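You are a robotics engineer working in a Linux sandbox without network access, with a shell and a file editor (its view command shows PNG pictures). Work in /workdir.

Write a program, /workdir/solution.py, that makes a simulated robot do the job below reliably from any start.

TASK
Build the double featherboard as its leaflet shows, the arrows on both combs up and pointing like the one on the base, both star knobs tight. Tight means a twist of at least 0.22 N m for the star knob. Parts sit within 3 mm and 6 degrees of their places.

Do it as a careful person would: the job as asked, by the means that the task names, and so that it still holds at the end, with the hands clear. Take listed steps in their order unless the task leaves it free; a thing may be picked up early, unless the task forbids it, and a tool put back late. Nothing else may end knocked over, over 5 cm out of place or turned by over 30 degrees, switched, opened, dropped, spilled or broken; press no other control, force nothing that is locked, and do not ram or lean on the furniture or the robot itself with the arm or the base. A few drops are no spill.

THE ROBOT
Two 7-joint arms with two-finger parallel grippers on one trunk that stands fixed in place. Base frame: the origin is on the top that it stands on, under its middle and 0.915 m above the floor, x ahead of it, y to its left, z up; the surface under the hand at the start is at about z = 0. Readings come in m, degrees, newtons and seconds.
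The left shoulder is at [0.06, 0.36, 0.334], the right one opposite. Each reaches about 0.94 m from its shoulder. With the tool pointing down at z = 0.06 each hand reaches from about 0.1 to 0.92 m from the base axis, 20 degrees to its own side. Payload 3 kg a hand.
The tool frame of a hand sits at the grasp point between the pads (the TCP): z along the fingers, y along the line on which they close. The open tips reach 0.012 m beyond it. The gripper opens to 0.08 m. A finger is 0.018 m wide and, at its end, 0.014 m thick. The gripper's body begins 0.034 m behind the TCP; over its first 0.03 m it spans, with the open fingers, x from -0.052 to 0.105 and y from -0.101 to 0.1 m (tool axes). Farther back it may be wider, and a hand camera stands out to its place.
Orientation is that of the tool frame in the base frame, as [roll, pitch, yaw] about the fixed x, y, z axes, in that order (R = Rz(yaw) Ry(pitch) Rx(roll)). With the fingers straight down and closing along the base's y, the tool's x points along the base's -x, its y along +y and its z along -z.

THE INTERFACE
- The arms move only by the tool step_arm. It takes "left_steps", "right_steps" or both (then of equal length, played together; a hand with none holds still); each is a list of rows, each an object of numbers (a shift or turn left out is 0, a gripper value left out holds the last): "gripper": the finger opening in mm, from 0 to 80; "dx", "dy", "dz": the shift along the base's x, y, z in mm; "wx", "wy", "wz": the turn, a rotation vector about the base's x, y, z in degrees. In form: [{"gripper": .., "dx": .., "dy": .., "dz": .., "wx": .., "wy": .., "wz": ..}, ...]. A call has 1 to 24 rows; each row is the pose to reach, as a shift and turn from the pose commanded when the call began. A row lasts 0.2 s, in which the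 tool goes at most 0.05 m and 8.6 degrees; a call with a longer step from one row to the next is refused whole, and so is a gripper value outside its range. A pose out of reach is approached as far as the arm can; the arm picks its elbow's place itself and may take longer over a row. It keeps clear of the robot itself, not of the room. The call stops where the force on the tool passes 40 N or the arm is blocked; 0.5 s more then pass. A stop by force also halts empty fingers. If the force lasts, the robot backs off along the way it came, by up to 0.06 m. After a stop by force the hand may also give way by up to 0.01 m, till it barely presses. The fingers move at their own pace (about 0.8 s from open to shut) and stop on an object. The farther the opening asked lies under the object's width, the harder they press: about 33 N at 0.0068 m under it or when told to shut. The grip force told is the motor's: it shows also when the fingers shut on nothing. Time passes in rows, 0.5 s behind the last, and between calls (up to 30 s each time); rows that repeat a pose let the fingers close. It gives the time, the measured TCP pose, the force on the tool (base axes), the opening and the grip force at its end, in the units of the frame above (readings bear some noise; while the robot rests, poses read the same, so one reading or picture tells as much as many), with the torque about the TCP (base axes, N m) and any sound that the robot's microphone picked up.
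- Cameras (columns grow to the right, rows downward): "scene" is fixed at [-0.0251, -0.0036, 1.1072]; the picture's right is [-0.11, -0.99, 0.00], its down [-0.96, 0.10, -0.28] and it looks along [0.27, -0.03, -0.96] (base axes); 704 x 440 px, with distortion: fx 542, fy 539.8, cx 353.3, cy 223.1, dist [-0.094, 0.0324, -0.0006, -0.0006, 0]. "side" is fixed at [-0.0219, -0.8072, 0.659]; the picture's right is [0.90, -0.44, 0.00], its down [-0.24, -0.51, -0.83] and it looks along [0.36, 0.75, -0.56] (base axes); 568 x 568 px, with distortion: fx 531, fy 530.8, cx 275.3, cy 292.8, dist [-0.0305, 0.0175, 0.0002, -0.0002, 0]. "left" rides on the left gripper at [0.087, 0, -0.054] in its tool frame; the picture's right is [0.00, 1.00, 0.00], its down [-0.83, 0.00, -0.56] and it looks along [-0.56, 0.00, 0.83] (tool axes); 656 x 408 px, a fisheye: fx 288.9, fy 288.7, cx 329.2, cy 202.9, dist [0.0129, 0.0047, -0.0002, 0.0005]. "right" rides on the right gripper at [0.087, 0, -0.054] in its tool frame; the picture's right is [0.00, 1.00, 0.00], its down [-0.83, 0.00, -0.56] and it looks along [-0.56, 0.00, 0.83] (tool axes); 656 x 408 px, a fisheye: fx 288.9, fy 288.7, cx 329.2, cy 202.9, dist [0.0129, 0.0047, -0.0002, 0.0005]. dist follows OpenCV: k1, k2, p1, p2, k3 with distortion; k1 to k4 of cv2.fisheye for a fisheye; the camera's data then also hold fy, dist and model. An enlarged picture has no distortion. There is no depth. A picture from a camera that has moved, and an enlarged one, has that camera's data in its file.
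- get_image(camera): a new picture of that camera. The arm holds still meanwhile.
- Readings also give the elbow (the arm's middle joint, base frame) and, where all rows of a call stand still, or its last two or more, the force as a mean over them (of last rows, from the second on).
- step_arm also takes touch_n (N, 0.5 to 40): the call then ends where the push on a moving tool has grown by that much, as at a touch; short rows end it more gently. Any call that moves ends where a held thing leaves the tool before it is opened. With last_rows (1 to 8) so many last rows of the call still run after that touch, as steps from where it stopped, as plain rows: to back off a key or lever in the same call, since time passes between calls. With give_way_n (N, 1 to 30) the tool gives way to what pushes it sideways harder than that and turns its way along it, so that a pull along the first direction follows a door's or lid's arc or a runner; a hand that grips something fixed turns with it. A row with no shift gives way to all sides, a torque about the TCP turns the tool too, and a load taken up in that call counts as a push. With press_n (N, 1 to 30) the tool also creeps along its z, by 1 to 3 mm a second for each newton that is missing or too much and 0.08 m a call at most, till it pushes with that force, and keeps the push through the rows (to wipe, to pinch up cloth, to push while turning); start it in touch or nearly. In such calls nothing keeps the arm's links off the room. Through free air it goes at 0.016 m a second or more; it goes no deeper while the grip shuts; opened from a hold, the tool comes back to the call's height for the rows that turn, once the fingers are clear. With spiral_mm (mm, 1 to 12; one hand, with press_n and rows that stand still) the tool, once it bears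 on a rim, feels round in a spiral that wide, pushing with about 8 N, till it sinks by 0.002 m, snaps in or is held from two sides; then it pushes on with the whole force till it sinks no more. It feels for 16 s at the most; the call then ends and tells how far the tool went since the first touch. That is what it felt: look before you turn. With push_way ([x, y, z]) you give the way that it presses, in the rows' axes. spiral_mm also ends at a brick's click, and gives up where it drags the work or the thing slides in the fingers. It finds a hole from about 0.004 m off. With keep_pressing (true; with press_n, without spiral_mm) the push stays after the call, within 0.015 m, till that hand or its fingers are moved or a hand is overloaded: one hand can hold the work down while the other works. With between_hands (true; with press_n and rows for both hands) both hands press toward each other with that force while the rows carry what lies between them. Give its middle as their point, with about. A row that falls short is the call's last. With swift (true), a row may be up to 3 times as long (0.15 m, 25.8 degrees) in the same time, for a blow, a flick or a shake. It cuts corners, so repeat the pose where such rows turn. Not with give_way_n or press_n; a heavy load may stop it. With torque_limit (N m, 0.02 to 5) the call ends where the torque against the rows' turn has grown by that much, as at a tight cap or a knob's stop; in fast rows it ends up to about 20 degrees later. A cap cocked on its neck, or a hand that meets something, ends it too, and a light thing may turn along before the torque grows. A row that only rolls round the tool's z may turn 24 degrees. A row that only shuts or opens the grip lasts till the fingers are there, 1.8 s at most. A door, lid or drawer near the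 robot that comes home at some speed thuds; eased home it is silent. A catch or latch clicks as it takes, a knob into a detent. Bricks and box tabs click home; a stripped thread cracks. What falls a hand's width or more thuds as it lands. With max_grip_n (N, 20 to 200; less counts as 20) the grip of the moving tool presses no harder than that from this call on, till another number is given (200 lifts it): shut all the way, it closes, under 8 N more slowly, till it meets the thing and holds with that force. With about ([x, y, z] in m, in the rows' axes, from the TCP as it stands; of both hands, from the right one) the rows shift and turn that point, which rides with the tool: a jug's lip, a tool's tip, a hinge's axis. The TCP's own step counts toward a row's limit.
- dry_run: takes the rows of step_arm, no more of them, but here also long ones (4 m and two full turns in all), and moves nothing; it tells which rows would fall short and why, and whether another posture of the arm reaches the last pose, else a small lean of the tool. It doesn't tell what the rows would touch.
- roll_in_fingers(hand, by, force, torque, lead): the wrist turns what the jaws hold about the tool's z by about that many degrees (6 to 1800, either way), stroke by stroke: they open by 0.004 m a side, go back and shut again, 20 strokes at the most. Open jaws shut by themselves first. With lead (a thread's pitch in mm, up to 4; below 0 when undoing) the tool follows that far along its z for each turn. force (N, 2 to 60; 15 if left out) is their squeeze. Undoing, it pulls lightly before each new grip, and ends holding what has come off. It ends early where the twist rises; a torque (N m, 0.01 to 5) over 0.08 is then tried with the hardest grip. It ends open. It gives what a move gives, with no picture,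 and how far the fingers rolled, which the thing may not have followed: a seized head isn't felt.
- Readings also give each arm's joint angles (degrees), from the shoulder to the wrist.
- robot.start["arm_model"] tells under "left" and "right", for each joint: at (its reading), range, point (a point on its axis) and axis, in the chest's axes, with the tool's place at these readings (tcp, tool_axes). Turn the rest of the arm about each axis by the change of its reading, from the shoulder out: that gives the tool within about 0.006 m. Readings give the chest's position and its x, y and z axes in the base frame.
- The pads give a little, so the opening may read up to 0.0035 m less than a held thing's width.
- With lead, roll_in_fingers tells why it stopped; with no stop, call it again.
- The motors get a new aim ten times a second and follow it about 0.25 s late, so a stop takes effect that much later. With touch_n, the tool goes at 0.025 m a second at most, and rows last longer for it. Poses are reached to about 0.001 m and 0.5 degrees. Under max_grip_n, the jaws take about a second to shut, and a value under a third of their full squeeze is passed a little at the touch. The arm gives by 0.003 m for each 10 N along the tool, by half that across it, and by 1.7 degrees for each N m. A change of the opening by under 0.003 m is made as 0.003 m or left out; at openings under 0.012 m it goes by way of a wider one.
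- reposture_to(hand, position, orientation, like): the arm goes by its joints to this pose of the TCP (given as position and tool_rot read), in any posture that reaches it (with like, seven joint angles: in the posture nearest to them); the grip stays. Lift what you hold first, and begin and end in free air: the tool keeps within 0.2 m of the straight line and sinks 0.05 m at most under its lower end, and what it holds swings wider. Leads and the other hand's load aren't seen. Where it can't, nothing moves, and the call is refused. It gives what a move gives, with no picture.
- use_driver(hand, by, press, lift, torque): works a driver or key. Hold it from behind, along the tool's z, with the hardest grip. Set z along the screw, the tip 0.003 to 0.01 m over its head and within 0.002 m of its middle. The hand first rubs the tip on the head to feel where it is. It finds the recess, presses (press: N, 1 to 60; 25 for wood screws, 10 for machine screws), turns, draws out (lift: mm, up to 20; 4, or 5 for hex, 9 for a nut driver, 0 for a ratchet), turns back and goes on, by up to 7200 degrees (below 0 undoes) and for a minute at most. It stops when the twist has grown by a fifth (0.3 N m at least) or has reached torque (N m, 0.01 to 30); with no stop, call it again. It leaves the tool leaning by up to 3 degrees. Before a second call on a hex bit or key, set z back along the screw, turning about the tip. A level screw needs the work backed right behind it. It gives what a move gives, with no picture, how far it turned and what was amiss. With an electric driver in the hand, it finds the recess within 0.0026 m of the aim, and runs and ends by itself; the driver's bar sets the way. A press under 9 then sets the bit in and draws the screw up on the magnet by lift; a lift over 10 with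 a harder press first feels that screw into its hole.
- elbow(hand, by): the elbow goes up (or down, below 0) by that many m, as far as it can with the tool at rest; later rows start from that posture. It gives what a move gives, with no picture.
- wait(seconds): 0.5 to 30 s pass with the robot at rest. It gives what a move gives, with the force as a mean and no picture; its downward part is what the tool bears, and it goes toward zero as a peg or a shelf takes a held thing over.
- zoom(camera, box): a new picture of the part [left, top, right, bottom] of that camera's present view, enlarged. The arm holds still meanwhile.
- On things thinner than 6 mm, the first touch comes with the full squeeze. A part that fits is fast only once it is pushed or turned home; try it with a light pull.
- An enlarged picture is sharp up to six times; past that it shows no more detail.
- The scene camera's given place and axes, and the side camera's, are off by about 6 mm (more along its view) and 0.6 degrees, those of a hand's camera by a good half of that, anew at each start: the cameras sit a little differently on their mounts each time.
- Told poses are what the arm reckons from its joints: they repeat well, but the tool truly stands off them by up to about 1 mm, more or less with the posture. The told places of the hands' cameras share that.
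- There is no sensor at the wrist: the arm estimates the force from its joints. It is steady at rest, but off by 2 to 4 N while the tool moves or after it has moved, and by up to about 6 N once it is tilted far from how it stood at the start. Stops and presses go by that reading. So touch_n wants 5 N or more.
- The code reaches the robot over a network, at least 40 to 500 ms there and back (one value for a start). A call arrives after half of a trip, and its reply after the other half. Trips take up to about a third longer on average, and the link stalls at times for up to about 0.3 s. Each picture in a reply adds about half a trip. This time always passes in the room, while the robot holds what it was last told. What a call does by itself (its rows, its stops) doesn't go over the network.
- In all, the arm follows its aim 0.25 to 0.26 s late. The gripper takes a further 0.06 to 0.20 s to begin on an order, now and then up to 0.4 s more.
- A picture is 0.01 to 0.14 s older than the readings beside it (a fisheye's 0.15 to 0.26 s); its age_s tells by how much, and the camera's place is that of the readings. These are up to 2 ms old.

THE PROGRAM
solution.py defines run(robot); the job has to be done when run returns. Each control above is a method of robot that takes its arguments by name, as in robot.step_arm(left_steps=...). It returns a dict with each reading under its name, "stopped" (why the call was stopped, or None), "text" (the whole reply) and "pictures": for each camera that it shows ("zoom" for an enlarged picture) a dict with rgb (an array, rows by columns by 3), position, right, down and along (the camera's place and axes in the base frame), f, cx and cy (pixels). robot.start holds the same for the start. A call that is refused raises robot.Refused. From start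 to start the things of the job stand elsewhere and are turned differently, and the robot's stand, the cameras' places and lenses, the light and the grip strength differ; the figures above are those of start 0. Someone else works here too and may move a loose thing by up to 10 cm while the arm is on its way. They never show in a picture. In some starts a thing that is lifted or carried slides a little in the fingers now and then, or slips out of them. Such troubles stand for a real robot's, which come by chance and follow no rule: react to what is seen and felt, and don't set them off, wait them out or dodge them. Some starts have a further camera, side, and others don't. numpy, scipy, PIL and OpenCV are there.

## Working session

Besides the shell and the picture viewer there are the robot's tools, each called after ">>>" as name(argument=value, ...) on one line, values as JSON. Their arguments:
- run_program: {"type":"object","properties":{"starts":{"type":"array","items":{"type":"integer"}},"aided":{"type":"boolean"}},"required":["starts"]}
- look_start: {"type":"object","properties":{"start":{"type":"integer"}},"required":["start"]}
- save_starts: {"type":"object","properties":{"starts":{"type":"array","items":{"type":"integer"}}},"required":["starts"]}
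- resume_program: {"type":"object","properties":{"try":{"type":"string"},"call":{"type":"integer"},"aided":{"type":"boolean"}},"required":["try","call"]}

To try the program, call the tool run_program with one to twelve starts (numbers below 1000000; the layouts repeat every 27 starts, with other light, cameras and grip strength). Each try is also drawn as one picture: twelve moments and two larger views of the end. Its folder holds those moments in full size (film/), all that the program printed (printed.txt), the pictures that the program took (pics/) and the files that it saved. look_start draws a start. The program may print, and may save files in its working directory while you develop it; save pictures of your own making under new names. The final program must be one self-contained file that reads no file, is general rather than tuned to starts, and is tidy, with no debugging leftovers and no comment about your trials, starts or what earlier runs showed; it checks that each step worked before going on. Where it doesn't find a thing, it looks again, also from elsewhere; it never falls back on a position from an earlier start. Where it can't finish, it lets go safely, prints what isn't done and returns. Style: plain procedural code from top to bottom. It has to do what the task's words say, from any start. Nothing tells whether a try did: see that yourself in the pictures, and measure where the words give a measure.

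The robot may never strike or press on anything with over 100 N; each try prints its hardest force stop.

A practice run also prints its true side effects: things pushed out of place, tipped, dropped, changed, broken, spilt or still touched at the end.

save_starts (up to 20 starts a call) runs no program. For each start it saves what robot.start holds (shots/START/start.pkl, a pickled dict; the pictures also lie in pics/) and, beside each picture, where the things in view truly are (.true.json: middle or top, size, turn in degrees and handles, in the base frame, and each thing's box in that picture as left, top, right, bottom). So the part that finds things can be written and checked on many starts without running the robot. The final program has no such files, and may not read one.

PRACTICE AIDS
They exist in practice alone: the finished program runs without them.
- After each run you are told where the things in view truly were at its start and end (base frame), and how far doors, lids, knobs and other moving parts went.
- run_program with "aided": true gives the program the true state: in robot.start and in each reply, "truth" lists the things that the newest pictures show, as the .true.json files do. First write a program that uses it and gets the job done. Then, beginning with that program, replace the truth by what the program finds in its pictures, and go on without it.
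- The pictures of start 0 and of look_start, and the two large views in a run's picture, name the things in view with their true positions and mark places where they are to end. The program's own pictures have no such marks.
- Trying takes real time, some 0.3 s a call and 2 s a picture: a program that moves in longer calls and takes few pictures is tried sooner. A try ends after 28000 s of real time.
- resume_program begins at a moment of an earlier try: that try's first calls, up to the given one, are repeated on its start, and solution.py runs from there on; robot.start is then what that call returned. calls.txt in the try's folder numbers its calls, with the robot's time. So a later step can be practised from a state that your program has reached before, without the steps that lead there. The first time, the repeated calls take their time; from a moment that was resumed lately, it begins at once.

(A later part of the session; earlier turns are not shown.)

```bash
cd /workdir; cat src/f_look.py src/g_find.py
```

```text
# ---------------------------------------------------------------- taking pictures

def hand_hiders(hand):
    """Blocks for the fingers and the gripper's body, which hide things from the cameras."""
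    half, T = 500 * opening(hand), tool(hand)
    pieces = [mm_block(-30, 24, -104, 104, -100, -34)]
    for side in (-1, 1):
        for y0, y1, z0, z1 in ((-1, 15.5, -8, 13), (5, 23, -17, -6), (12, 29, -36, -15)):
            pieces.append(mm_block(-11, 11, *sorted((side * (half + y0), side * (half + y1))), z0, z1))
    return [(T @ place, size) for place, size in pieces]


def label(picture, camera):
    return dict(picture, camera=camera, hiders=[piece for hand in HANDS for piece in hand_hiders(hand)])


def photo(camera):
    settle()
    return label(now.robot.get_image(camera=camera)["pictures"][camera], camera)


def eye(camera):
    """The camera's pose at this moment."""
    first = now.first[camera]
    return tool(camera) @ now.seat[camera] @ now.mount[camera] if camera in HANDS else camera_pose(first)


def close_up(camera, centre, reach):
    """An enlarged picture of what lies within reach of centre."""
    settle()
    lens, target = now.first[camera], apply(inverse(eye(camera)), centre)
    across = unit(np.cross([0, 1, 0], target))
    ring = circle(reach, 12)
    uv = through_lens(lens, target + ring[:, :1] * across + ring[:, 1:] * unit(np.cross(target, across)))
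    height, width = lens["rgb"].shape[:2]
    low, high = np.maximum(uv.min(0) - 4, 0), np.minimum(uv.max(0) + 4, [width, height])
    if (high - low).min() < 12 or (high - low).max() > 400:
        return photo(camera)
    return label(now.robot.zoom(camera=camera, box=[int(v) for v in (*low, *high)])["pictures"]["zoom"], camera)


def view_of(camera, centre, reach):
    """A view of what lies within reach of centre, about as fine as the camera's enlarged picture."""
    distance = np.linalg.norm(centre - eye(camera)[:3, 3])
    return make_view(close_up(camera, centre, reach), centre, reach, max(reach / 280, distance / 800))


def calibrate(hand, picture):
    """Finds how a hand's camera sits on its mount from where it sees the open fingers. Tells whether it found them."""
    T, C = tool(hand), camera_pose(picture)
    view = make_view(dict(picture, hiders=[]), T[:3, 3], 0.08, 0.0003)
    axes = view.T[:3, :3]
    matches = [slide_match(view, "pads", shifted(T, depth * axes[:, 2]), 0.012, normal=axes[:, 2])
               for depth in np.linspace(-0.018, 0.018, 25)]
    seen = refine([view], "pads", max(matches, key=lambda match: match[0])[1], [5, 5, 5, 0.3, 0.3, 0.3], axes, (4, 3, 2, 2))
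    if support(view, "pads", seen) < 0.6:
        return False
    now.mount[hand] = now.mount[hand] @ inverse(C) @ T @ inverse(seen) @ C
    return True

# ---------------------------------------------------------------- finding things

LARGE, SMALL = ("comb", "base"), ("washer", "knob", "spacer")
COUNT = {"base": 1, "comb": 2, "spacer": 2, "washer": 2, "knob": 2}
FAIR = {"base": 0.2, "comb": 0.4, "spacer": 0.33, "washer": 0.4, "knob": 0.27}


def add_thing(kind, T, merit):
    now.things.append(Record(kind=kind, T=T, merit=merit))
    return now.things[-1]


def forget(thing):
    now.things = [kept for kept in now.things if kept is not thing]


def doubts(kind, T):
    """How often a part that was taken to lie there could not be picked up."""
    return sum(np.linalg.norm(middle_of(kind, T) - spot) < 0.012 for spot in now.misses)


def lying(kind):
    """The things of a kind that lie on the bench, the surest first."""
    things = [thing for thing in now.things if thing.kind == kind]
    return sorted(things, key=lambda thing: doubts(kind, thing.T) - thing.merit - 0.3 * thing.T[2, 2])


def missing(kind):
    return COUNT[kind] - sum(thing.kind == kind for thing in [*now.things, *now.fitted.values(), *now.held.values()] if thing)


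def find_board(pictures):
    """The kit board's pose: the rectangle of its size that covers most blue and least wood."""
    grain = 0.004
    xs, ys = np.arange(-0.1, 0.8, grain), np.arange(-0.8, 0.8, grain)
    grid = np.stack(np.broadcast_arrays(xs[:, None], ys[None], BOARD_TOP), -1)
    votes = np.zeros(grid.shape[:2], np.float32)
    for picture in pictures:
        uv = pixels(picture, grid)
        colour = sample(cv2.GaussianBlur(picture["rgb"].astype(np.float32), (0, 0), 1), uv) + 4
        shown = in_picture(picture, uv) & (colour.sum(-1) > 70)
        if shown.sum() > 500:
            blueness = np.log(colour[..., 2] / colour[..., 0])
            wood, bluest = np.percentile(blueness[shown], [35, 97])
            blueness = (blueness - wood) / max(bluest - wood, 0.4)
            votes += shown * (1.0 * (blueness > 0.65) - 0.3 * (blueness < 0.2))
    options = []
    for yaw in range(-20, 21, 2):
        stencil = np.zeros((221, 221), np.float32)
        corners = (rectangle(-1, 1, -1, 1) * BOARD_SIZE[:2] / 2 / grain) @ turn(UP, yaw)[:2, :2].T + 110
        cv2.fillConvexPoly(stencil, corners[:, ::-1].round().astype(np.int32), 1)
        _, best, _, (column, row) = cv2.minMaxLoc(cv2.filter2D(votes, -1, stencil, borderType=cv2.BORDER_CONSTANT))
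        options.append((best, pose([xs[row], ys[column], 0], turn(UP, yaw))))
    best, T = max(options, key=lambda option: option[0])
    return T if best > 0.25 * BOARD_SIZE[:2].prod() / grain ** 2 else None


def measure_board(overview):
    """Fits the kit board's outline to the rim of the blue in a view. Returns the board's colour there."""
    colour = np.median(overview.image[silhouette(overview, "board", now.board, -0.02) & overview.valid], 0) + 4
    red, _, blue = np.moveaxis(np.log((overview.image + 4) / colour), -1, 0)
    is_blue = cv2.GaussianBlur(100 * (blue - red > -0.22).astype(np.float32), (0, 0), 1)
    rim = Record(**dict(vars(overview), image=np.dstack([is_blue] * 3), noise=1.0))
    now.board = refine([rim], "board", now.board, [20, 20, 0.1, 0.05, 0.05, 2], searches=(16, 12, 8, 6, 4, 3, 2))
    return colour


def lying_ways(kind):
    """The ways in which a part may lie, as axes: first the common ones, then those propped on an edge."""
    common, propped = {
        "base": ([(0, 4, 0)], []),
        "comb": ([(0, 4, 0), (180, 4, 0)], [(tilt, 4, 0) for tilt in (-90, -20, 20, 160, 200)]),
        "spacer": ([(0, 360, 0), (90, 15, 0)], [(30, 30, 0), (60, 30, 0)]),
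        "washer": ([(0, 360, 0)], [(25, 45, 0)]),
        "knob": ([(tilt, 360, spin) for tilt in (0, 180) for spin in (0, 15, 30, 45)] + [(52, 15, 30), (90, 15, 30)],
                 [(tilt, 30, spin) for tilt in (25, 70, 115, 155) for spin in (0, 30)])}[kind]
    return [[turn(UP, yaw) @ turn([0, 1, 0], tilt) @ turn(UP, spin) for tilt, step, spin in ways for yaw in range(0, 360, step)]
            for ways in (common, propped)]


WAYS = {kind: lying_ways(kind) for kind in LARGE + SMALL}


def lay(kind, axes, spot=(0, 0, 0)):
    """The pose of a part that lies with these axes and has its lowest point at the height of the spot under its middle."""
    form = SHAPES[kind]
    middle = axes @ form.middle
    return pose(spot - np.r_[middle[:2], (form.edges[:, :3] @ axes[2]).min()], axes)


def surfaces(spot, way, reach, things):
    """What is met on coming down that way through a spot, or within reach of it: frames that have their z off the surface."""
    points = spot + np.c_[np.vstack([[0, 0], circle(reach, 8)]), np.zeros(9)]
    heights, frames = np.full(len(points), -9.0), [None] * len(points)
    for T, half in bearers(things):
        k = np.abs(T[2, :3]).argmax()
        normal = T[:3, k] * np.sign(T[2, k])
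        face = T[:3, 3] + half[k] * normal
        hits = points + ((face - points) @ normal)[:, None] * way / (way @ normal)
        for i in np.flatnonzero((distance_to_blocks(hits, [(T, half)]) < 0.001) & (hits[:, 2] > heights)):
            heights[i], frames[i] = hits[i, 2], pose(hits[0], swing(UP, normal))
    return list({round(frame[2, 3], 3): frame for frame in frames if frame is not None}.values())


def silhouette(view, kind, T, grow):
    """The pixels that a part covers, with a margin of that many metres."""
    points, mask = SHAPES[kind].edges[:, :3], np.zeros(view.valid.shape, np.uint8)
    stud = points[:, 2] > PLATE + 0.001
    pieces = [~stud, np.hypot(points[:, 0], points[:, 1] - STUD_Y) < 0.005, np.hypot(points[:, 0], points[:, 1] + STUD_Y) < 0.005]
    for piece in pieces if kind == "base" else [slice(None)]:
        outline = cv2.convexHull(np.clip(view_pixels(view, apply(T, points[piece])), -9999, 9999).round().astype(np.int32))
        cv2.fillConvexPoly(mask, outline, 1)
        cv2.polylines(mask, [outline], True, int(grow > 0), max(1, int(2 * abs(grow) / view.grain)))
    return mask > 0


def blank_out(view, things):
    """Takes these things, the room and the robot out of what is searched in a view."""
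    across = np.linspace(0, 2 * view.half, 80)
    points = on_plane(view, np.stack(np.meshgrid(across, across), -1).reshape(-1, 2), BOARD_TOP * UP)
    columns = [block(SHOULDER[hand] * [1, 1, 0.5], [0.13, 0.13, 0.36]) for hand in HANDS]
    hidden = behind_blocks(points, view.T[:3, 3], room_blocks() + columns + view.picture["hiders"], 0.002)
    view.free &= ~cv2.resize(hidden.reshape(80, 80).astype(np.uint8), view.valid.shape).astype(bool)
    for thing in things:
        view.free &= ~silhouette(view, thing.kind, thing.T, 0.003)
    view.soft = view.soft * view.free[..., None]


def shows_arrow(view, T, others):
    """Whether the base's white arrow stands out from its plate just where it should, as far as it is in sight."""
    rim, inward = apply(T, BASE_ARROW[:, :3]), 0.0014 * np.cross(UP, BASE_ARROW[:, 3:6]) @ T[:3, :3].T
    shown = in_view(view, view_pixels(view, rim)) & uncovered(view, rim, "base", T, others + riders("base", T))
    inside, outside = sample(view.image, view_pixels(view, np.array([rim + inward, rim - inward])))[:, shown, 0]
    return shown.sum() > 8 and np.mean(inside > 1.3 * outside) > 0.6


def has_its_colour(view, kind, T, others):
    """The base has its arrow. Against the board's blue a washer is yellow, a knob dark, and a spacer neither, with lights and shades."""
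    if kind == "base":
        return shows_arrow(view, T, others)
    inside = silhouette(view, kind, T, -0.002) & view.valid
    if kind == "comb" or not inside.any():
        return inside.any()
    red, green, blue = np.log((view.image[inside] + 4) / now.board_colour[view.picture["camera"]]).T
    yellow, (dark, middling, light) = np.median(red - blue) > 0.9, np.percentile(green, [3, 50, 97])
    return {"washer": yellow, "knob": not yellow and middling < 0.15,
            "spacer": not yellow and light > 0.15 and light - dark > 0.22}[kind]


def is_at_rest(kind, T, others):
    """Whether a part at that pose touches what is under it, without reaching into it."""
    return kind in LARGE or abs(distance_to_blocks(apply(T, SHAPES[kind].edges[::3, :3]), bearers(others)).min()) < 0.0045


def busy_spots(view):
    """Pixels round which edges run in all directions, as on a small thing; the busiest first."""
    width, strength = 0.01 / view.grain, np.linalg.norm(view.soft, axis=-1)
    busy = (cv2.GaussianBlur(strength ** 2, (0, 0), width)
            - np.linalg.norm(cv2.GaussianBlur(view.soft * strength[..., None], (0, 0), width), axis=-1))
    rows, columns = np.nonzero((busy == ndimage.maximum_filter(busy, int(3 * width))) & (busy > 0.02) & view.free)
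    return np.c_[columns, rows][np.argsort(-busy[rows, columns])]


def best_fit(view, kind, guesses, within, slack, others, count, by_colour, unmoved=()):
    """Slides each guess over the view and fits the best few, and the unmoved ones. Returns the best support and its pose."""
    matches = sorted((slide_match(view, kind, T, within, others) for T in guesses), key=lambda match: -match[0])
    matches = [T for _, T in matches[:5 * count] if is_at_rest(kind, T, others)] or guesses
    fits = [refine([view], kind, T, slack, searches=(8, 5, 4, 3, 2, 2), others=others) for T in [*matches[:count], *unmoved]]
    likely = [is_at_rest(kind, T, others) and (not by_colour or has_its_colour(view, kind, T, others)) for T in fits]
    return max(((support(view, kind, T, others) * is_likely, T) for T, is_likely in zip(fits, likely)), key=lambda fit: fit[0])


def identify(view, kind, uv, within, others, ways, by_colour=True):
    """The best support and pose for a small part that lies in one of these ways near that pixel."""
    spot = on_plane(view, uv, 0.02 * UP)
    back = unit(view.T[:3, 3] - spot)
    under_middle = SHAPES[kind].middle[2] * (back / back[2] - UP)
    guesses = [shifted(ground, under_middle) @ lay(kind, axes) for ground in surfaces(spot, back, 0.018, others) for axes in ways]
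    return best_fit(view, kind, guesses, within, [8, 8, 1.5, 6, 6, 12], others, 4, by_colour)


def is_taken(spot):
    """Whether a small part that is known, or a stud, fills that spot."""
    studs = [apply(base.T, [0, y, 0]) for base in lying("base") for y in (-STUD_Y, STUD_Y)]
    return (any(np.linalg.norm((spot - stud)[:2]) < 0.012 for stud in studs)
            or any(np.linalg.norm(spot - middle_of(thing.kind, thing.T)) < 0.012 for thing in known() if thing.kind in SMALL))


def find_small(view, centre, reach, thorough, on_top=False):
    """Notes the small parts in a view that are not yet known: those beside the large parts, or also those on top of them."""
    blank_out(view, [thing for thing in known() if thing.kind in SMALL or not on_top])
    for uv in busy_spots(view):
        kinds = [kind for kind in SMALL if not on_top or missing(kind) > 0]
        if np.abs(on_plane(view, uv, centre) - centre)[:2].max() > reach or not view.free[uv[1], uv[0]]:
            continue
        near = view.image[max(uv[1] - 40, 0):uv[1] + 40, max(uv[0] - 40, 0):uv[0] + 40, 1]
        has_dark = np.percentile(near, 8) < now.board_colour[view.picture["camera"]][1]
        fits = [(*identify(view, kind, uv, 0.025, known(), sum(WAYS[kind][:1 + thorough], [])), kind)
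                for kind in kinds if kind != "knob" or has_dark]
        merit, T, kind = max(fits, key=lambda fit: fit[0] - FAIR[fit[2]], default=(0, None, "knob"))
        if T is not None and merit > FAIR[kind] + 0.12 * min(doubts(kind, T), 2) and not is_taken(middle_of(kind, T)):
            blank_out(view, [add_thing(kind, T, merit)])


def fit_large(view, kind, T, others, within=0.015):
    """The best support and pose for a comb or the base that lies about as at T."""
    heights, yaws, slack = (0, -0.008, 0.008), (0, -3, 3), [8, 8, 8, 10, 10, 5]
    if kind == "base":
        T = pose(np.r_[T[:2, 3], BOARD_TOP], upright(T[:3, :3]))
        heights, yaws, slack = (0,), (0, -1.5, 1.5, -3, 3, -5, 5), [8, 8, 0.7, 0.2, 0.2, 5]
    for within in (within, 0.006):
        start = middle_of(kind, T)
        spins = [pose(start) @ pose(axes=turn(UP, yaw)) @ pose(-start) @ T for yaw in yaws]
        merit, T = best_fit(view, kind, [shifted(spun, dz * UP) for spun in spins for dz in heights], within, slack, others, 2, True, [T])
        if np.linalg.norm(middle_of(kind, T) - start) < 0.0015:
            break
    return merit, T


def confirm_large(camera, kind, T):
    """Notes a comb or the base if an enlarged picture shows it about at T. Tells whether it does."""
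    merit, T = fit_large(view_of(camera, middle_of(kind, T), 0.125), kind, T, known())
    if merit > FAIR[kind]:
        add_thing(kind, T, merit)
    return merit > FAIR[kind]


def find_large(overview, kind, guesses, within):
    """Notes the combs or the base, as far as they are missing, by sliding these guesses over a view."""
    top_comb = [part for part in now.fitted.values() if kind == "base" and part.kind == "comb"][-1:]
    for _ in range(missing(kind) + 1):
        if missing(kind) <= 0:
            break
        blank_out(overview, known())
        match, T = max((slide_match(overview, kind, T, within, landmarks=top_comb) for T in guesses), key=lambda fit: fit[0])
        if match < 0.22:
            break
        if not confirm_large(overview.picture["camera"], kind, T):
            blank_out(overview, [Record(kind=kind, T=T)])


def find_comb_on_base(hand, B):
    """Notes a comb that has come down on the base, which stands about at B. It may lean on it at any angle."""
    view = view_of(hand, apply(B, [0, 0, 0.03]), 0.15)
    overview = make_view(view.picture, apply(B, [0, 0, 0.03]), 0.24, 0.0015, level=True)
    base = Record(kind="base", T=B)
    for thing in [base] + riders("base", B):
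        for uv in visible_edges(overview, thing.kind, thing.T, riders("base", B) * (thing is base))[1]:
            cv2.circle(overview.soft, uv.round().astype(int).tolist(), 1, 0, -1)
    matches = []
    for tilt, z in itertools.product(range(0, 360, 18), (0.003, 0.025)):
        guesses = [B @ lay("comb", turn(UP, yaw + half) @ turn([0, 1, 0], tilt), (0, 0, z)) for yaw in range(-12, 13, 4) for half in (0, 180)]
        matches.append(max((slide_match(overview, "comb", T, 0.09) for T in guesses), key=lambda match: match[0]))
    others = [thing for thing in known() if thing.kind != "base" and thing.T[2, 3] < 0.03]
    fits = [fit_large(view, "comb", T, others) for _, T in sorted(matches, key=lambda match: -match[0])[:6]]
    fits = [(merit, T) for merit, T in fits if all(np.linalg.norm(T[:3, 3] - thing.T[:3, 3]) > 0.01 for thing in known() + riders("base", B))]
    merit, T = max(fits, key=lambda fit: fit[0], default=(0, None))
    dbg('comb on base', [(round(m, 2), (1000 * middle_of('comb', F)).round().astype(int).tolist(), round(angle(F[:3, 2], UP))) for m, F in fits])  #DBG
    if merit > FAIR["comb"]:
        add_thing("comb", T, merit)


def scan(hand, centre, reach, thorough=False):
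    """Looks afresh at what lies within reach of centre, from where the hand's camera is."""
    overview = make_view(photo(hand), centre, reach + 0.1, reach / 110, level=True)
    if hand not in now.board_colour:
        now.board_colour[hand] = measure_board(overview)
    earlier = [thing for thing in now.things if np.abs(middle_of(thing.kind, thing.T) - centre)[:2].max() < reach - 0.02]
    for thing in earlier:
        forget(thing)
    for thing in earlier:
        if thing.kind in LARGE:
            confirm_large(hand, thing.kind, thing.T)
    for kind, z in (("comb", BOARD_TOP + 0.004), ("base", BOARD_TOP)):
        find_large(overview, kind, [lay(kind, axes, (*centre[:2], z)) for axes in sum(WAYS[kind][:1 + thorough], [])], reach)
    for dx, dy in rectangle(-0.5, 0.5, -0.5, 0.5) * reach:
        tile = centre + [dx, dy, 0]
        picture = close_up(hand, tile, reach / 2 + 0.035)
        find_small(make_view(picture, tile, reach / 2 + 0.04, 0.0005, level=True), tile, reach / 2 + 0.005, thorough)
    for kind in SMALL:
        while missing(kind) < 0:
            forget(lying(kind)[-1])
    dbg('scan', hand, centre, [(t.kind, (1000 * middle_of(t.kind, t.T)).round().astype(int).tolist(), round(angle(t.T[:3, 2], UP)), round(float(t.merit), 2)) for t in now.things])  #DBG


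def overlook(hands, target, distance, yaw=0, slant=0):
    """Brings the camera of one of these hands to that distance above the target. Returns the hand."""
    sight = turn([0, 1, 0], -19) @ UP
    options, blocks = [], obstacles()
    for extra in (0, 35, -35, 70, -70, 110, -110, 180):
        for hand, lean in itertools.product(hands, (0, 14, -14)):
            axes = tool_axes(yaw + extra, slant + lean - 19)
            T = pose(target - axes @ (now.seat[hand][:3, 3] + distance * sight), axes)
            found = tool_clearance([T], hand_balls(WIDEST), blocks)[0] > 0.03 and best_posture(hand, [T], blocks, joints(hand))
            if found:
                options.append((found[0] + 6 * abs(lean) + abs(extra), hand, found[1]))
        if options and min(option[0] for option in options) < 150 + abs(extra):
            break
    if not options:
        raise Trouble(f"no camera can be brought above {target.round(2)}")
    _, hand, posture = min(options, key=lambda option: option[0])
    park(other(hand), np.linspace(joints(hand), posture, 12))
    follow_way(hand, posture)
    set_grip(hand, WIDEST)
    return hand
```

```bash
cd /workdir; cat src/h_plan.py src/i_hand.py
```

```text
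# ---------------------------------------------------------------- planning
# A grip says how a hand holds a part: its kind, its pose T in the tool frame, and the width between the fingers.

TOP_COMB = PLATE + COMB + SPACER

# The places on the base, in the leaflet's order. The upper comb leans its weight a little back onto the spacers.
PLACES = [Record(name=name, kind=name.split()[-1], spot=np.array(spot)) for name, spot in (
    ("lower comb", (0, 0, PLATE)),
    ("first spacer", (0, STUD_Y, PLATE + COMB)), ("second spacer", (0, -STUD_Y, PLATE + COMB)),
    ("upper comb", (-0.0009, 0, TOP_COMB)),
    ("first washer", (0, STUD_Y, TOP_COMB + COMB)), ("second washer", (0, -STUD_Y, TOP_COMB + COMB)),
    ("first knob", (0, -STUD_Y, TOP_COMB + COMB + WASHER)), ("second knob", (0, STUD_Y, TOP_COMB + COMB + WASHER)))]
UPPER_COMB, KNOBS = PLACES[3], PLACES[6:]

THREAD_START = STUD_TOP - 0.005
HOVER = 0.08
LEANS = (0, 10, -10, 22, -22, 28, 35, -35, -42, -48)
RESTS = {"comb": (0, 180), "spacer": (0, 90), "washer": (0,), "knob": (0, 90, 180)}


def across(first, step):
    return [turn(UP, a)[:, 0] for a in range(first, 180, step)]


# Where the fingers may close on a part: point, direction, width, how far the TCP may stand back from the point, a cost.
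PINCHES = {
    "comb": [((0.0145, y, 0.007), (1, 0, 0), 0.056, (0.009, 0.0115), 1000 * abs(y)) for y in (0, -0.03, 0.03, -0.052, 0.052)]
    + [((x, 0, 0.007), UP, COMB, (0.002, 0.007), 60) for x in (0, 0.028)],
    "spacer": [((0, 0, 0.01), way, 0.022, (0.007, 0.0095), 0) for way in across(0, 15)]
    + [((0, 0, 0.01), UP, SPACER, (0.005, 0.008), 60)],
    "washer": [((0, 0, 0.001), way, 0.024, (0.007, 0.0135), 0) for way in across(0, 15)],
    "knob": [((0, 0, 0.018), way, 0.0355, (0.003, 0.0085), 0) for way in across(30, 60)]
    + [((0, 0, 0.018), way, 0.039, (0.003, 0.0085), 40) for way in across(0, 60)]
    + [((0, 0, 0.002), way, 0.0192, (0.003, 0.006), 40) for way in across(0, 30)]}


def base_pose():
    if not lying("base"):
        raise Trouble("the base is not where it was")
    return lying("base")[0].T


def backed(T, distance):
    return T @ pose([0, 0, -distance])


def right_way_up(kind, T, up=UP):
    """A ring has no top and no front: of its equal poses, the one with z most nearly up and y across that."""
    if kind not in ("spacer", "washer"):
        return T
    z = T[:3, 2] * (1 if T[:3, 2] @ up >= 0 else -1)
    y = unit(np.cross(z, [1, 0, 0]) if angle(z, up) < 8 else np.cross(up, z))
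    axes = np.c_[np.cross(y, z), y, z]
    return pose(middle_of(kind, T) - axes @ SHAPES[kind].middle, axes)


def grips_on(kind, T, blocks):
    """The grips that an open hand can take on a part at T, the best first; each has its cost and its opening."""
    grips, points = [], apply(T, SHAPES[kind].edges[::2, :3])
    blocks = [one for one in blocks if distance_to_blocks(T[None, :3, 3], [one])[0] < 0.25]
    for point, way, width, backs, cost in PINCHES[kind]:
        way, shut = T[:3, :3] @ way, hand_balls(width + 0.004)
        for y, lean in itertools.product((way, -way) if abs(way[2]) < 0.35 else (), LEANS):
            z = unit(y * y[2] - UP)
            axes = np.c_[np.cross(y, z), y, z] @ turn([0, 1, 0], -lean)
            # Leaning fingers that stand on the ground reach a flat part only with their low corner.
            slope = axes[:, 0] @ T[:3, 2]
            ways = [(k, aside) for k in range(len(backs)) for aside in (0, -0.004, 0.004, -0.007, 0.007)
                    if backs[k] < FINGERTIP or 0.009 * abs(slope) - aside * slope < 0.0008]
            poses = [pose(apply(T, point) + axes @ [aside, 0, -backs[k]], axes) for k, aside in ways]
            options = []
            for spare in (0.018, 0.008):
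                balls = hand_balls(min(width + spare, WIDEST))
                options += [(cost + 2 * abs(lean) + 60 * k + 8000 * abs(aside) + 5000 * (0.018 - spare) + 20000 * max(0, 0.005 - room),
                             at, width + spare, backs[k], balls)
                            for (k, aside), at, room in zip(ways, poses, tool_clearance(poses, balls, blocks)) if room > 0.0012]
            for price, at, wide, back, balls in sorted(options, key=lambda option: option[0])[:4]:
                if (ball_gaps(points, apply(at, shut[:, :3]), shut[:, 3]).min() > 0
                        and (tool_clearance([backed(at, d) for d in (0.02, 0.05, HOVER)], balls, blocks) > (0.002, 0.004, 0.012)).all()):
                    grips.append(Record(kind=kind, T=inverse(at) @ T, width=width, opening=wide, cost=price, feels=back > FINGERTIP))
                    break
    return sorted(grips, key=lambda grip: grip.cost)


FREE_GRIPS = {kind: grips_on(kind, pose(UP), []) for kind in ("comb", "knob")}


def tool_for(grip, place, yaw):
    """The tool's pose that has a part at its place, or a knob at the start of its thread. A comb leaves no choice of yaw."""
    T = base_pose() @ pose(np.r_[place.spot[:2], THREAD_START] if grip.kind == "knob" else place.spot)
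    if grip.kind != "comb":
        T = pose(T[:3, 3], turn(UP, yaw + 90 - heading(grip.T[1, :3])))
    return T @ inverse(grip.T)


def viewpoint_for(grip, place, seat):
    """The tool's pose from which the camera sees both the part in the hand and the studs."""
    height = STUD_TOP + 0.022 - (THREAD_START if grip.kind == "knob" else place.spot[2])
    return shifted(seat, base_pose()[:3, :3] @ [0.09 * (grip.kind == "comb"), 0, height])


def hides_base(hand, grip, at):
    """Whether the part in a hand at that pose keeps its camera from seeing the base's arrow."""
    arrow_rim, camera = apply(base_pose(), BASE_ARROW[:, :3]), (at @ now.seat[hand])[:3, 3]
    return behind_shape(arrow_rim, camera, grip.kind, at @ grip.T, 0.002).mean() > 0.6


def plan_fitting(hand, grip, place, near):
    """How a hand with that grip best brings the part to its place, or None."""
    lean = angle(grip.T[:3, 2], -UP)
    if lean > (9 if grip.kind == "knob" else 36):
        return None
    blocks, balls, plans = obstacles(level=True), hand_balls(min(grip.width + 0.012, WIDEST)), []
    for yaw in (0,) if grip.kind == "comb" else (0, 30, -30, 60, -60, 90, -90, 135, -135, 180):
        if plans and abs(yaw) > abs(plans[0].yaw) + 30:
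            break
        seat = tool_for(grip, place, yaw)
        viewpoint = viewpoint_for(grip, place, seat)
        drops = np.array([0] if grip.kind == "knob" else [0, 0.002, 0.004, 0.006])
        room = tool_clearance([shifted(seat, drop * UP) for drop in drops], balls, blocks)
        if grip.kind == "knob":
            room = room.clip(max=tool_clearance([tool_for(grip, place, a) for a in range(0, 360, 20)], balls, blocks).min())
        prices = np.where(room > 0.0008, 12000 * drops + 15000 * np.maximum(0, 0.004 - room), np.inf)
        can_see = tool_clearance([viewpoint], balls, blocks)[0] > 0.015 and not hides_base(hand, grip, viewpoint)
        if np.isfinite(prices.min()) and can_see:
            found = best_posture(hand, [viewpoint, seat], blocks, near)
            if found:
                plans.append(Record(cost=found[0] + prices.min() + 0.7 * abs(yaw) + lean, posture=found[1],
                                    yaw=yaw, drop=drops[prices.argmin()]))
    return min(plans, key=lambda plan: plan.cost, default=None)


def plan_meeting(giver, grip, theirs, near):
    """The postures in which two hands best meet, pointing at each other, with a part between them. Or None."""
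    taker, blocks, plans = other(giver), obstacles(), []
    for y, spin in itertools.product((0, -0.14, 0.14), range(5, 360, 90)):
        middle = np.array([now.board[0, 3] + 0.06, y, 0.23])
        at = pose(middle, turn([1, 0, 0], -90 * MIRROR[giver]) @ turn(UP, spin))
        at_theirs = at @ grip.T @ inverse(theirs.T)
        if min(tool_clearance([T], cover_with(held), blocks)[0] for T, held in ((at, grip), (at_theirs, theirs))) < 0.025:
            continue
        giving = best_posture(giver, [at, backed(at, HOVER)], blocks, near)
        taking = giving and best_posture(taker, [backed(at_theirs, HOVER), at_theirs], blocks, joints(taker))
        if taking:
            over_base = max(0, 0.15 - abs(y - base_pose()[1, 3]))
            plans.append(Record(cost=giving[0] + taking[0] + 500 * over_base, giving=giving[1], taking=taking[1], grip=theirs))
    return min(plans, key=lambda plan: plan.cost, default=None)


def plan_handover(giver, grip, place, near):
    """How a part that is held from below best goes over to the other hand, so that this one can fit it. Or None."""
    if angle(grip.T[:3, 2], UP) > 36 or grip.kind not in FREE_GRIPS:
        return None
    mine, options = hand_balls(min(grip.width + 0.018, WIDEST)), []
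    for theirs in FREE_GRIPS[grip.kind]:
        if options and theirs.cost > options[0][1].cost + 25:
            break
        balls = hand_balls(min(theirs.opening, WIDEST))
        centres = np.array([apply(backed(grip.T @ inverse(theirs.T), d), balls[:, :3]) for d in (0, 0.02)])
        if (ball_gaps(centres, mine[:, :3], mine[:, 3]) - balls[:, 3]).min() > 0.004:
            fitting = plan_fitting(other(giver), theirs, place, joints(other(giver)))
            if fitting:
                options.append((fitting.cost + theirs.cost, theirs))
    for cost, theirs in sorted(options, key=lambda option: option[0]):
        meeting = plan_meeting(giver, grip, theirs, near)
        if meeting:
            meeting.cost += cost
            return meeting
    return None


def free_spots(kind, start):
    """Spots on the kit board with room for a part: well away from other things, and not far from start."""
    grid = np.array(list(itertools.product(np.linspace(-0.1, 0.1, 9), np.linspace(-0.32, 0.32, 25), [BOARD_TOP])))
    spots = apply(now.board, grid)
    room = distance_to_blocks(spots + 0.004 * UP, obstacles()[2:]) - (0.04 if kind == "comb" else 0.02)
    from_base = np.linalg.norm((spots - base_pose()[:3, 3])[:, :2], axis=1)
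    cost = (np.linalg.norm((spots - start)[:, :2], axis=1) + 8 * np.maximum(0, 0.05 - room)
            + 3 * np.maximum(0, 0.2 - from_base) + 2 * np.abs(grid[:, 0] + 0.01))
    chosen = []
    for k in np.argsort(cost):
        if room[k] > 0.005 and from_base[k] > 0.14 and all(np.linalg.norm(spots[k] - spot) > 0.055 for spot in chosen):
            chosen.append(spots[k])
    return chosen[:8]


def effort_to_stand_up(kind, T, blocks):
    """What it costs a hand to get at a part on its side, leaning far over its top end so as to stand it up."""
    costs = [np.inf]
    for top, hand in itertools.product((T[:3, 2], -T[:3, 2])[:1 + (kind == "spacer")], HANDS):
        at = pose(middle_of(kind, T) + 0.01 * UP, tool_axes(heading(top), LEANS[-1]))
        if tool_clearance([at, backed(at, HOVER)], hand_balls(0.05), blocks).min() > 0.005:
            costs += (best_posture(hand, [backed(at, HOVER), at], blocks, joints(hand)) or [])[:1]
    return min(costs)


def plan_setting_down(hand, grip, rest, near, slack=15):
    """How a hand best puts a part on the kit board, tilted by about that angle of rest. Or None."""
    blocks, balls = obstacles(), hand_balls(min(grip.width + 0.012, WIDEST))
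    tilts = {lean: angle((tool_axes(0, lean) @ grip.T[:3, :3])[:, 2], UP) for lean in (0, *range(-48, 36, 4), 35)}
    misses = {lean: abs((min(tilt, 180 - tilt) if grip.kind in ("spacer", "washer") else tilt) - rest) for lean, tilt in tilts.items()}
    leans = sorted((lean for lean in misses if misses[lean] <= slack), key=lambda lean: misses[lean] + 0.2 * abs(lean))
    spots = free_spots(grip.kind, tool_at(hand, near)[:3, 3]) if leans else []
    for lean, spot in itertools.product(leans[:1] + leans[2::2], spots):
        plans = []
        for yaw in range(-135, 181, 45):
            T = lay(grip.kind, tool_axes(yaw, lean) @ grip.T[:3, :3], spot)
            poses = [shifted(T @ inverse(grip.T), drop * UP) for drop in (0, 0.003, 0.006)]
            poses = [at for at, room in zip(poses, tool_clearance(poses, balls, blocks)) if room > 0.0008]
            if poses and distance_to_blocks(apply(T, SHAPES[grip.kind].edges[::4, :3]), blocks[2:]).min() > 0.008:
                found = best_posture(hand, [shifted(poses[0], HOVER * UP), poses[0]], blocks, near)
                cost = found[0] + (effort_to_stand_up(grip.kind, T, blocks) if rest == 90 else 0) if found else np.inf
                if np.isfinite(cost):
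                    plans.append(Record(cost=cost + 6 * misses[lean], posture=found[1], at=poses[0], T=T))
        if plans:
            return min(plans, key=lambda plan: plan.cost)
    return None


def plan_picking(thing, place):
    """The best hand, grip and posture for a part: to fit it at once, by way of the other hand, or to put it down better."""
    T, blocks = right_way_up(thing.kind, thing.T), obstacles(but=thing)
    grips = grips_on(thing.kind, T, blocks)
    sequels = [(plan_fitting, place), (plan_handover, place)] if thing.kind == place.kind else []
    sequels += [(plan_setting_down, rest) for rest in RESTS[thing.kind]]
    starts = {}
    for awkward, (plan_sequel, aim) in itertools.product((False, True), sequels):
        plans = []
        for number, grip in enumerate(grips):
            if (grip.cost > 200) != awkward:
                continue
            if plans and grip.cost > plans[0].grip.cost + 35:
                break
            at = T @ inverse(grip.T)
            for hand in HANDS:
                if any(tried == hand and is_close(at, where) for tried, where in now.failed_grasps):
                    continue
                if (number, hand) not in starts:
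                    starts[number, hand] = best_posture(hand, [backed(at, HOVER), at], blocks, joints(hand))
                start = starts[number, hand]
                if start and all(grip.cost + start[0] < plan.first_cost + 50 for plan in plans):
                    sequel = plan_sequel(hand, grip, aim, start[1])
                    if sequel:
                        plans.append(Record(first_cost=grip.cost + start[0], cost=grip.cost + start[0] + sequel.cost,
                                            hand=hand, grip=grip, posture=start[1], at=at, sequel=plan_sequel))
        if plans:
            return min(plans, key=lambda plan: plan.cost)
    if now.failed_grasps:
        now.failed_grasps = []
        return plan_picking(thing, place)
    raise NoRoom(f"no hand can take the {thing.kind} at {T[:3, 3].round(3)}")


def plan_pushing(thing, way, distance, blocks):
    """How the shut fingers of a hand best push a part that far along that way; one on edge is pushed over. Or None."""
    points, middle = apply(thing.T, SHAPES[thing.kind].edges[:, :3]), middle_of(thing.kind, thing.T)
    bottom, top = points[:, 2].min(), points[:, 2].max()
    heights = np.arange(top - 0.02 if top - bottom > 0.04 else bottom + 0.002, max(top - 0.007, bottom + 0.003), 0.006)
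    asides = (0, 0.012, -0.012, 0.022, -0.022) if thing.kind == "comb" else (0,)
    across_way, balls, options = np.cross(UP, way), hand_balls(0.002), []
    for height, aside in itertools.product(heights, asides):
        ahead = (np.abs((points - middle) @ across_way - aside) < 0.017) & (points[:, 2] > height - 0.003)
        if not ahead.any() or len(options) > 5:
            continue
        start = middle + aside * across_way - (((middle - points[ahead]) @ way).max() + 0.023) * way
        for yaw, lean in itertools.product((0, 90, 180, 270), (0, 20, -20, -35)):
            at = pose([*start[:2], height + FINGERTIP + 0.003 * (lean != 0)], tool_axes(heading(way) + yaw, lean))
            stations = [shifted(at, HOVER * UP), at, shifted(at, (distance + 0.009) * way)]
            path = [shifted(at, d * way) for d in np.arange(0, distance + 0.01, 0.008)]
            path += [shifted(T, z * UP) for T in stations[1:] for z in (0.02, 0.05, HOVER)]
            if tool_clearance([at], balls, blocks_of([thing]))[0] > 0.002 and tool_clearance(path, balls, blocks).min() > 0.001:
                options.append((4000 * abs(aside) + 2 * abs(lean), stations))
    plans = []
    for (cost, stations), hand in itertools.product(sorted(options, key=lambda option: option[0])[:4], HANDS):
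        found = best_posture(hand, stations, blocks, joints(hand))
        if found:
            plans.append(Record(cost=cost + found[0] / 2, hand=hand, posture=found[1], at=stations[1], way=way, distance=distance))
    return min(plans, key=lambda plan: plan.cost, default=None)


def plan_shoving(thing):
    """How a part that no hand can take is best pushed to where one can, or at least to more room. Or None."""
    kind, options, plans = thing.kind, [], []
    blocks = [one for one in obstacles(but=thing) if distance_to_blocks(thing.T[None, :3, 3], [one])[0] < 0.4]
    points = apply(thing.T, SHAPES[kind].edges[::3, :3]) + 0.005 * UP
    on_edge = kind == "comb" and abs(thing.T[2, 2]) < 0.5
    for bearing, distance in itertools.product(range(0, 360, 30), (0.04, 0.08, 0.125) if kind == "comb" else (0.025, 0.05, 0.09)):
        way = base_pose()[:3, :3] @ turn(UP, bearing)[:, 0]
        path = points + np.arange(0, distance + 0.001, 0.005)[:, None, None] * way
        rooms = np.array([distance_to_blocks(path, [one]).min(1) for one in blocks])
        if (rooms.min(1) > np.minimum(rooms[:, 0], 0.003) - 0.002).all():
            end = apply(inverse(now.board), middle_of(kind, thing.T) + distance * way)
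            off_board = (np.abs(end[:2]) > BOARD_SIZE[:2] / 2 - 0.02).any()
            squareness = abs(way @ thing.T[:3, 2]) * 10 if on_edge else np.abs(way @ thing.T[:3, :2]).max() * 4 * (kind == "comb")
            options.append((400 * distance + 150 * off_board - 3000 * min(0.03, rooms[2:, -1].min()) - 100 * squareness, way, distance))
    for cost, way, distance in sorted(options, key=lambda option: option[0]):
        plan = len(plans) < 4 and plan_pushing(thing, way, distance, blocks)
        if plan:
            grips = [] if on_edge else grips_on(kind, right_way_up(kind, shifted(thing.T, distance * way)), blocks)
            plan.cost += cost + min([250] + [grip.cost for grip in grips])
            plans.append(plan)
    return min(plans, key=lambda plan: plan.cost, default=None)


# ---------------------------------------------------------------- handling parts

def look_closely(hand, thing):
    """Measures a part anew from the hand that hovers over it, unless others hide it. Tells whether it is there."""
    kind, others = thing.kind, known(but=thing)
    middle = middle_of(kind, thing.T)
    view = view_of(hand, middle, SHAPES[kind].radius + 0.03)
    if visible_edges(view, kind, thing.T, others)[3] < 0.3:
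        dbg('hover hidden')  #DBG
        return True
    if kind == "comb":
        merit, T = fit_large(view, kind, thing.T, others)
    else:
        merit, T = identify(view, kind, view_pixels(view, middle), 0.018, others, WAYS[kind][0] + [thing.T[:3, :3]], False)
    flip = np.diag([1, 1, 1] if T[2, 2] > 0 else [1, -1, -1])
    for ground in surfaces(middle_of(kind, T), UP, SHAPES[kind].radius * 0.8, others):
        on_ground = inverse(ground) @ T
        flat = ground @ lay(kind, upright(on_ground[:3, :3] @ flip) @ flip, middle_of(kind, on_ground) * [1, 1, 0])
        if turn_between(flat, T) < 8 and abs(middle_of(kind, flat)[2] - middle_of(kind, T)[2]) < 0.004:
            T = refine([view], kind, flat, [8, 8, 0.1, 0.1, 0.1, 10], ground[:3, :3], (8, 5, 3, 2, 2), others)
            break
    dbg('hover', hand, kind, f'{merit:.2f}', 'then', f'{support(view, kind, T, others):.2f}', 'colour', has_its_colour(view, kind, T, others), 'at', middle_of(kind, T), 'moved', 1000 * (middle_of(kind, T) - middle_of(kind, thing.T)), 'tilt', round(angle(T[:3, 2], UP))); draw(view, [(kind, T, others)], 'hover')  #DBG
    thing.T = T
    twins = [one for one in others if one.kind == kind and np.linalg.norm(middle_of(kind, one.T) - middle_of(kind, T)) < 0.01]
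    return merit > FAIR[kind] and not twins


def look_at_held(hand):
    """Measures how the part sits in the fingers now, for it may have slid."""
    settle()
    grip, at = now.held[hand], tool(hand)
    kind, expected = grip.kind, at @ grip.T
    view = view_of(hand, middle_of(kind, expected), SHAPES[kind].radius + 0.015)

    def fitted(guess):
        T = refine([view], kind, guess, [2, 0.5, 2, 1, 6, 2], at[:3, :3], searches=(12, 8, 5, 3, 2, 2))
        return support(view, kind, T), T

    merit, T = fitted(expected)
    first = merit  #DBG
    if merit < 0.55:
        sight = view.T[:3, 2]
        guesses = [shifted(at @ pose(axes=turn([0, 1, 0], a)) @ grip.T, depth * sight)
                   for a in (0, 8, -8, 18, -18, 30, -30, 45, -45) for depth in (0, -0.004, 0.004, -0.008, 0.008)]
        matches = sorted((slide_match(view, kind, guess, 0.012, normal=sight) for guess in guesses), key=lambda match: -match[0])
        merit, T = max([(merit + 0.08, T)] + [fitted(guess) for _, guess in matches[:5]], key=lambda fit: fit[0])
    dbg('held', hand, kind, f'{first:.2f} {merit:.2f}', 'shift', 1000 * (middle_of(kind, T) - middle_of(kind, expected)) @ at[:3, :3], 'turn', Rotation.from_matrix(T[:3, :3] @ expected[:3, :3].T).as_rotvec(degrees=True) @ at[:3, :3]); draw(view, [(kind, T, ())], 'held')  #DBG
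    if merit > 0.3:
        grip.T = right_way_up(kind, inverse(at) @ T, -UP)


def is_near(hand, T, posture):
    """Whether a short straight move brings the hand to that pose and about to that posture."""
    return is_close(tool(hand), T) and joint_distance(joints(hand), posture) < 40


def feel_toward(hand, T):
    """Moves gently to T. Tells whether the hand got there without meeting anything."""
    for _ in range(2):
        if not slide(hand, T, stride=0.003, rest=1, touch_n=8):
            return True
    return np.linalg.norm(tool(hand)[:3, 3] - T[:3, 3]) < 0.003


def lower(hand, by, touch, stride=0.0015):
    """Lowers the hand by that much, or till it touches. Tells whether it touched."""
    return by > 0 and bool(slide(hand, shifted(tool(hand), -by * UP), stride=stride, rest=1, touch_n=touch))


def rise(hand, height):
    if tool(hand)[2, 3] < height:
        glide(hand, shifted(tool(hand), (height - tool(hand)[2, 3]) * UP), stride=0.015)


def grasp(hand, grip, at):
    """From the pose that hovers over it, goes to a part and shuts the fingers on it."""
    set_grip(hand, grip.opening)
    glide(hand, backed(at, HOVER))
    glide(hand, backed(at, 0.025))
    settle()
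    arrived = feel_toward(hand, at)
    if arrived:
        lower(hand, 0.009 * grip.feels, touch=6, stride=0.0005)
        set_grip(hand, 0)
    dbg('grasp', hand, grip.kind, arrived, 'opening', opening(hand), 'off', 1000 * (inverse(tool(hand)) @ at)[:3, 3])  #DBG
    if not arrived or not -0.0045 < opening(hand) - grip.width < 0.0045:
        set_grip(hand, grip.opening)
        glide(hand, backed(at, HOVER))
        raise Trouble(f"the {hand} hand got no proper hold of a {grip.kind}")
    now.held[hand] = Record(kind=grip.kind, width=opening(hand), T=shifted(grip.T, (inverse(tool(hand)) @ at)[:3, 3] * [1, 0, 1]))


def release(hand, spare=0.012):
    grip, now.held[hand] = now.held[hand], None
    set_grip(hand, grip.width + spare)


def pick_up(thing, place):
    """Takes a part from the bench and lifts it. Returns the hand."""
    now.spot, plan = middle_of(thing.kind, thing.T), None
    try:
        plan = plan_picking(thing, place)
        for _ in range(3):
            dbg('plan', plan.hand, thing.kind, plan.sequel.__name__, 'lean', round(angle(plan.at[:3, 2], -UP)), 'yaw', round(heading(plan.at[:3, 1]) - 90), 'cost', round(plan.grip.cost), round(plan.cost))  #DBG
            travel(plan.hand, plan.posture)
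            if not look_closely(plan.hand, thing):
                raise Trouble(f"the {thing.kind} is not where it was")
            plan = plan_picking(thing, place)
            if is_near(plan.hand, backed(plan.at, HOVER), plan.posture):
                break
        else:
            travel(plan.hand, plan.posture)
        grasp(plan.hand, plan.grip, plan.at)
    except Trouble as trouble:
        now.failed_grasps += [(plan.hand, plan.at)] if plan else []
        now.misses += [] if isinstance(trouble, Refusal) else [now.spot]
        raise
    finally:
        forget(thing)
    rise(plan.hand, plan.at[2, 3] + 0.02)
    glide(plan.hand, backed(plan.at, HOVER), stride=0.015)
    return plan.hand


def shove(thing):
    """Pushes a part with the shut fingers to where a hand can take it."""
    plan = plan_shoving(thing)
    if plan is None:
        raise Trouble(f"the {thing.kind} can neither be taken nor pushed clear")
    dbg('shove', plan.hand, thing.kind, plan.way * plan.distance, 'lean', round(angle(plan.at[:3, 2], -UP)), 'at', plan.at[:3, 3])  #DBG
    hand = plan.hand
    travel(hand, plan.posture)
    set_grip(hand, 0)
    glide(hand, shifted(plan.at, 0.03 * UP))
    feel_toward(hand, plan.at)
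    lower(hand, 0.009 * (thing.kind == "washer"), touch=6, stride=0.0005)
    slide(hand, shifted(tool(hand), (plan.distance + 0.009) * plan.way), stride=0.004, touch_n=14)
    now.spot = middle_of(thing.kind, thing.T) + plan.distance * plan.way
    slide(hand, shifted(tool(hand), 0.003 * UP - 0.005 * plan.way))
    rise(hand, plan.at[2, 3] + HOVER)


def hand_over(giver, place, plan):
    """Passes the part to the other hand. Returns that hand."""
    taker, grip = other(giver), now.held[giver]
    travel(giver, plan.giving)
    set_grip(taker, plan.grip.opening)
    follow_way(taker, plan.taking)
    look_at_held(giver)
    at = tool(giver) @ grip.T @ inverse(plan.grip.T)
    if not is_near(taker, backed(at, HOVER), plan.taking):
        follow_way(taker, (best_posture(taker, [backed(at, HOVER), at], obstacles(), joints(taker)) or (0, plan.taking))[1])
    grasp(taker, plan.grip, at)
    release(giver, 0.018)
    glide(giver, backed(tool(giver), HOVER))
    return taker


def put_down(hand):
    """Puts the part in a hand on a free spot of the kit board, upright if that can be done."""
    grip = now.held[hand]
    look_at_held(hand)
    ways = [(rest, 18) for rest in RESTS[grip.kind]] + [(0, 180)]
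    plan = next(filter(None, (plan_setting_down(hand, grip, rest, joints(hand), slack) for rest, slack in ways)), None)
    if plan is None:
        raise Trouble(f"there is no spot for the {grip.kind} in the {hand} hand")
    dbg('put down', hand, grip.kind, 'tilt', round(angle(plan.T[:3, 2], UP)), 'at', middle_of(grip.kind, plan.T), 'lean', round(angle(plan.at[:3, 2], -UP)))  #DBG
    travel(hand, plan.posture)
    glide(hand, shifted(plan.at, 0.02 * UP))
    if not lower(hand, 0.016, touch=8, stride=0.003):
        lower(hand, 0.008, touch=6, stride=0.0006)
    T = tool(hand) @ grip.T
    release(hand)
    add_thing(grip.kind, T, 1.0)
    glide(hand, backed(tool(hand), 0.03))
    rise(hand, plan.at[2, 3] + HOVER)
```

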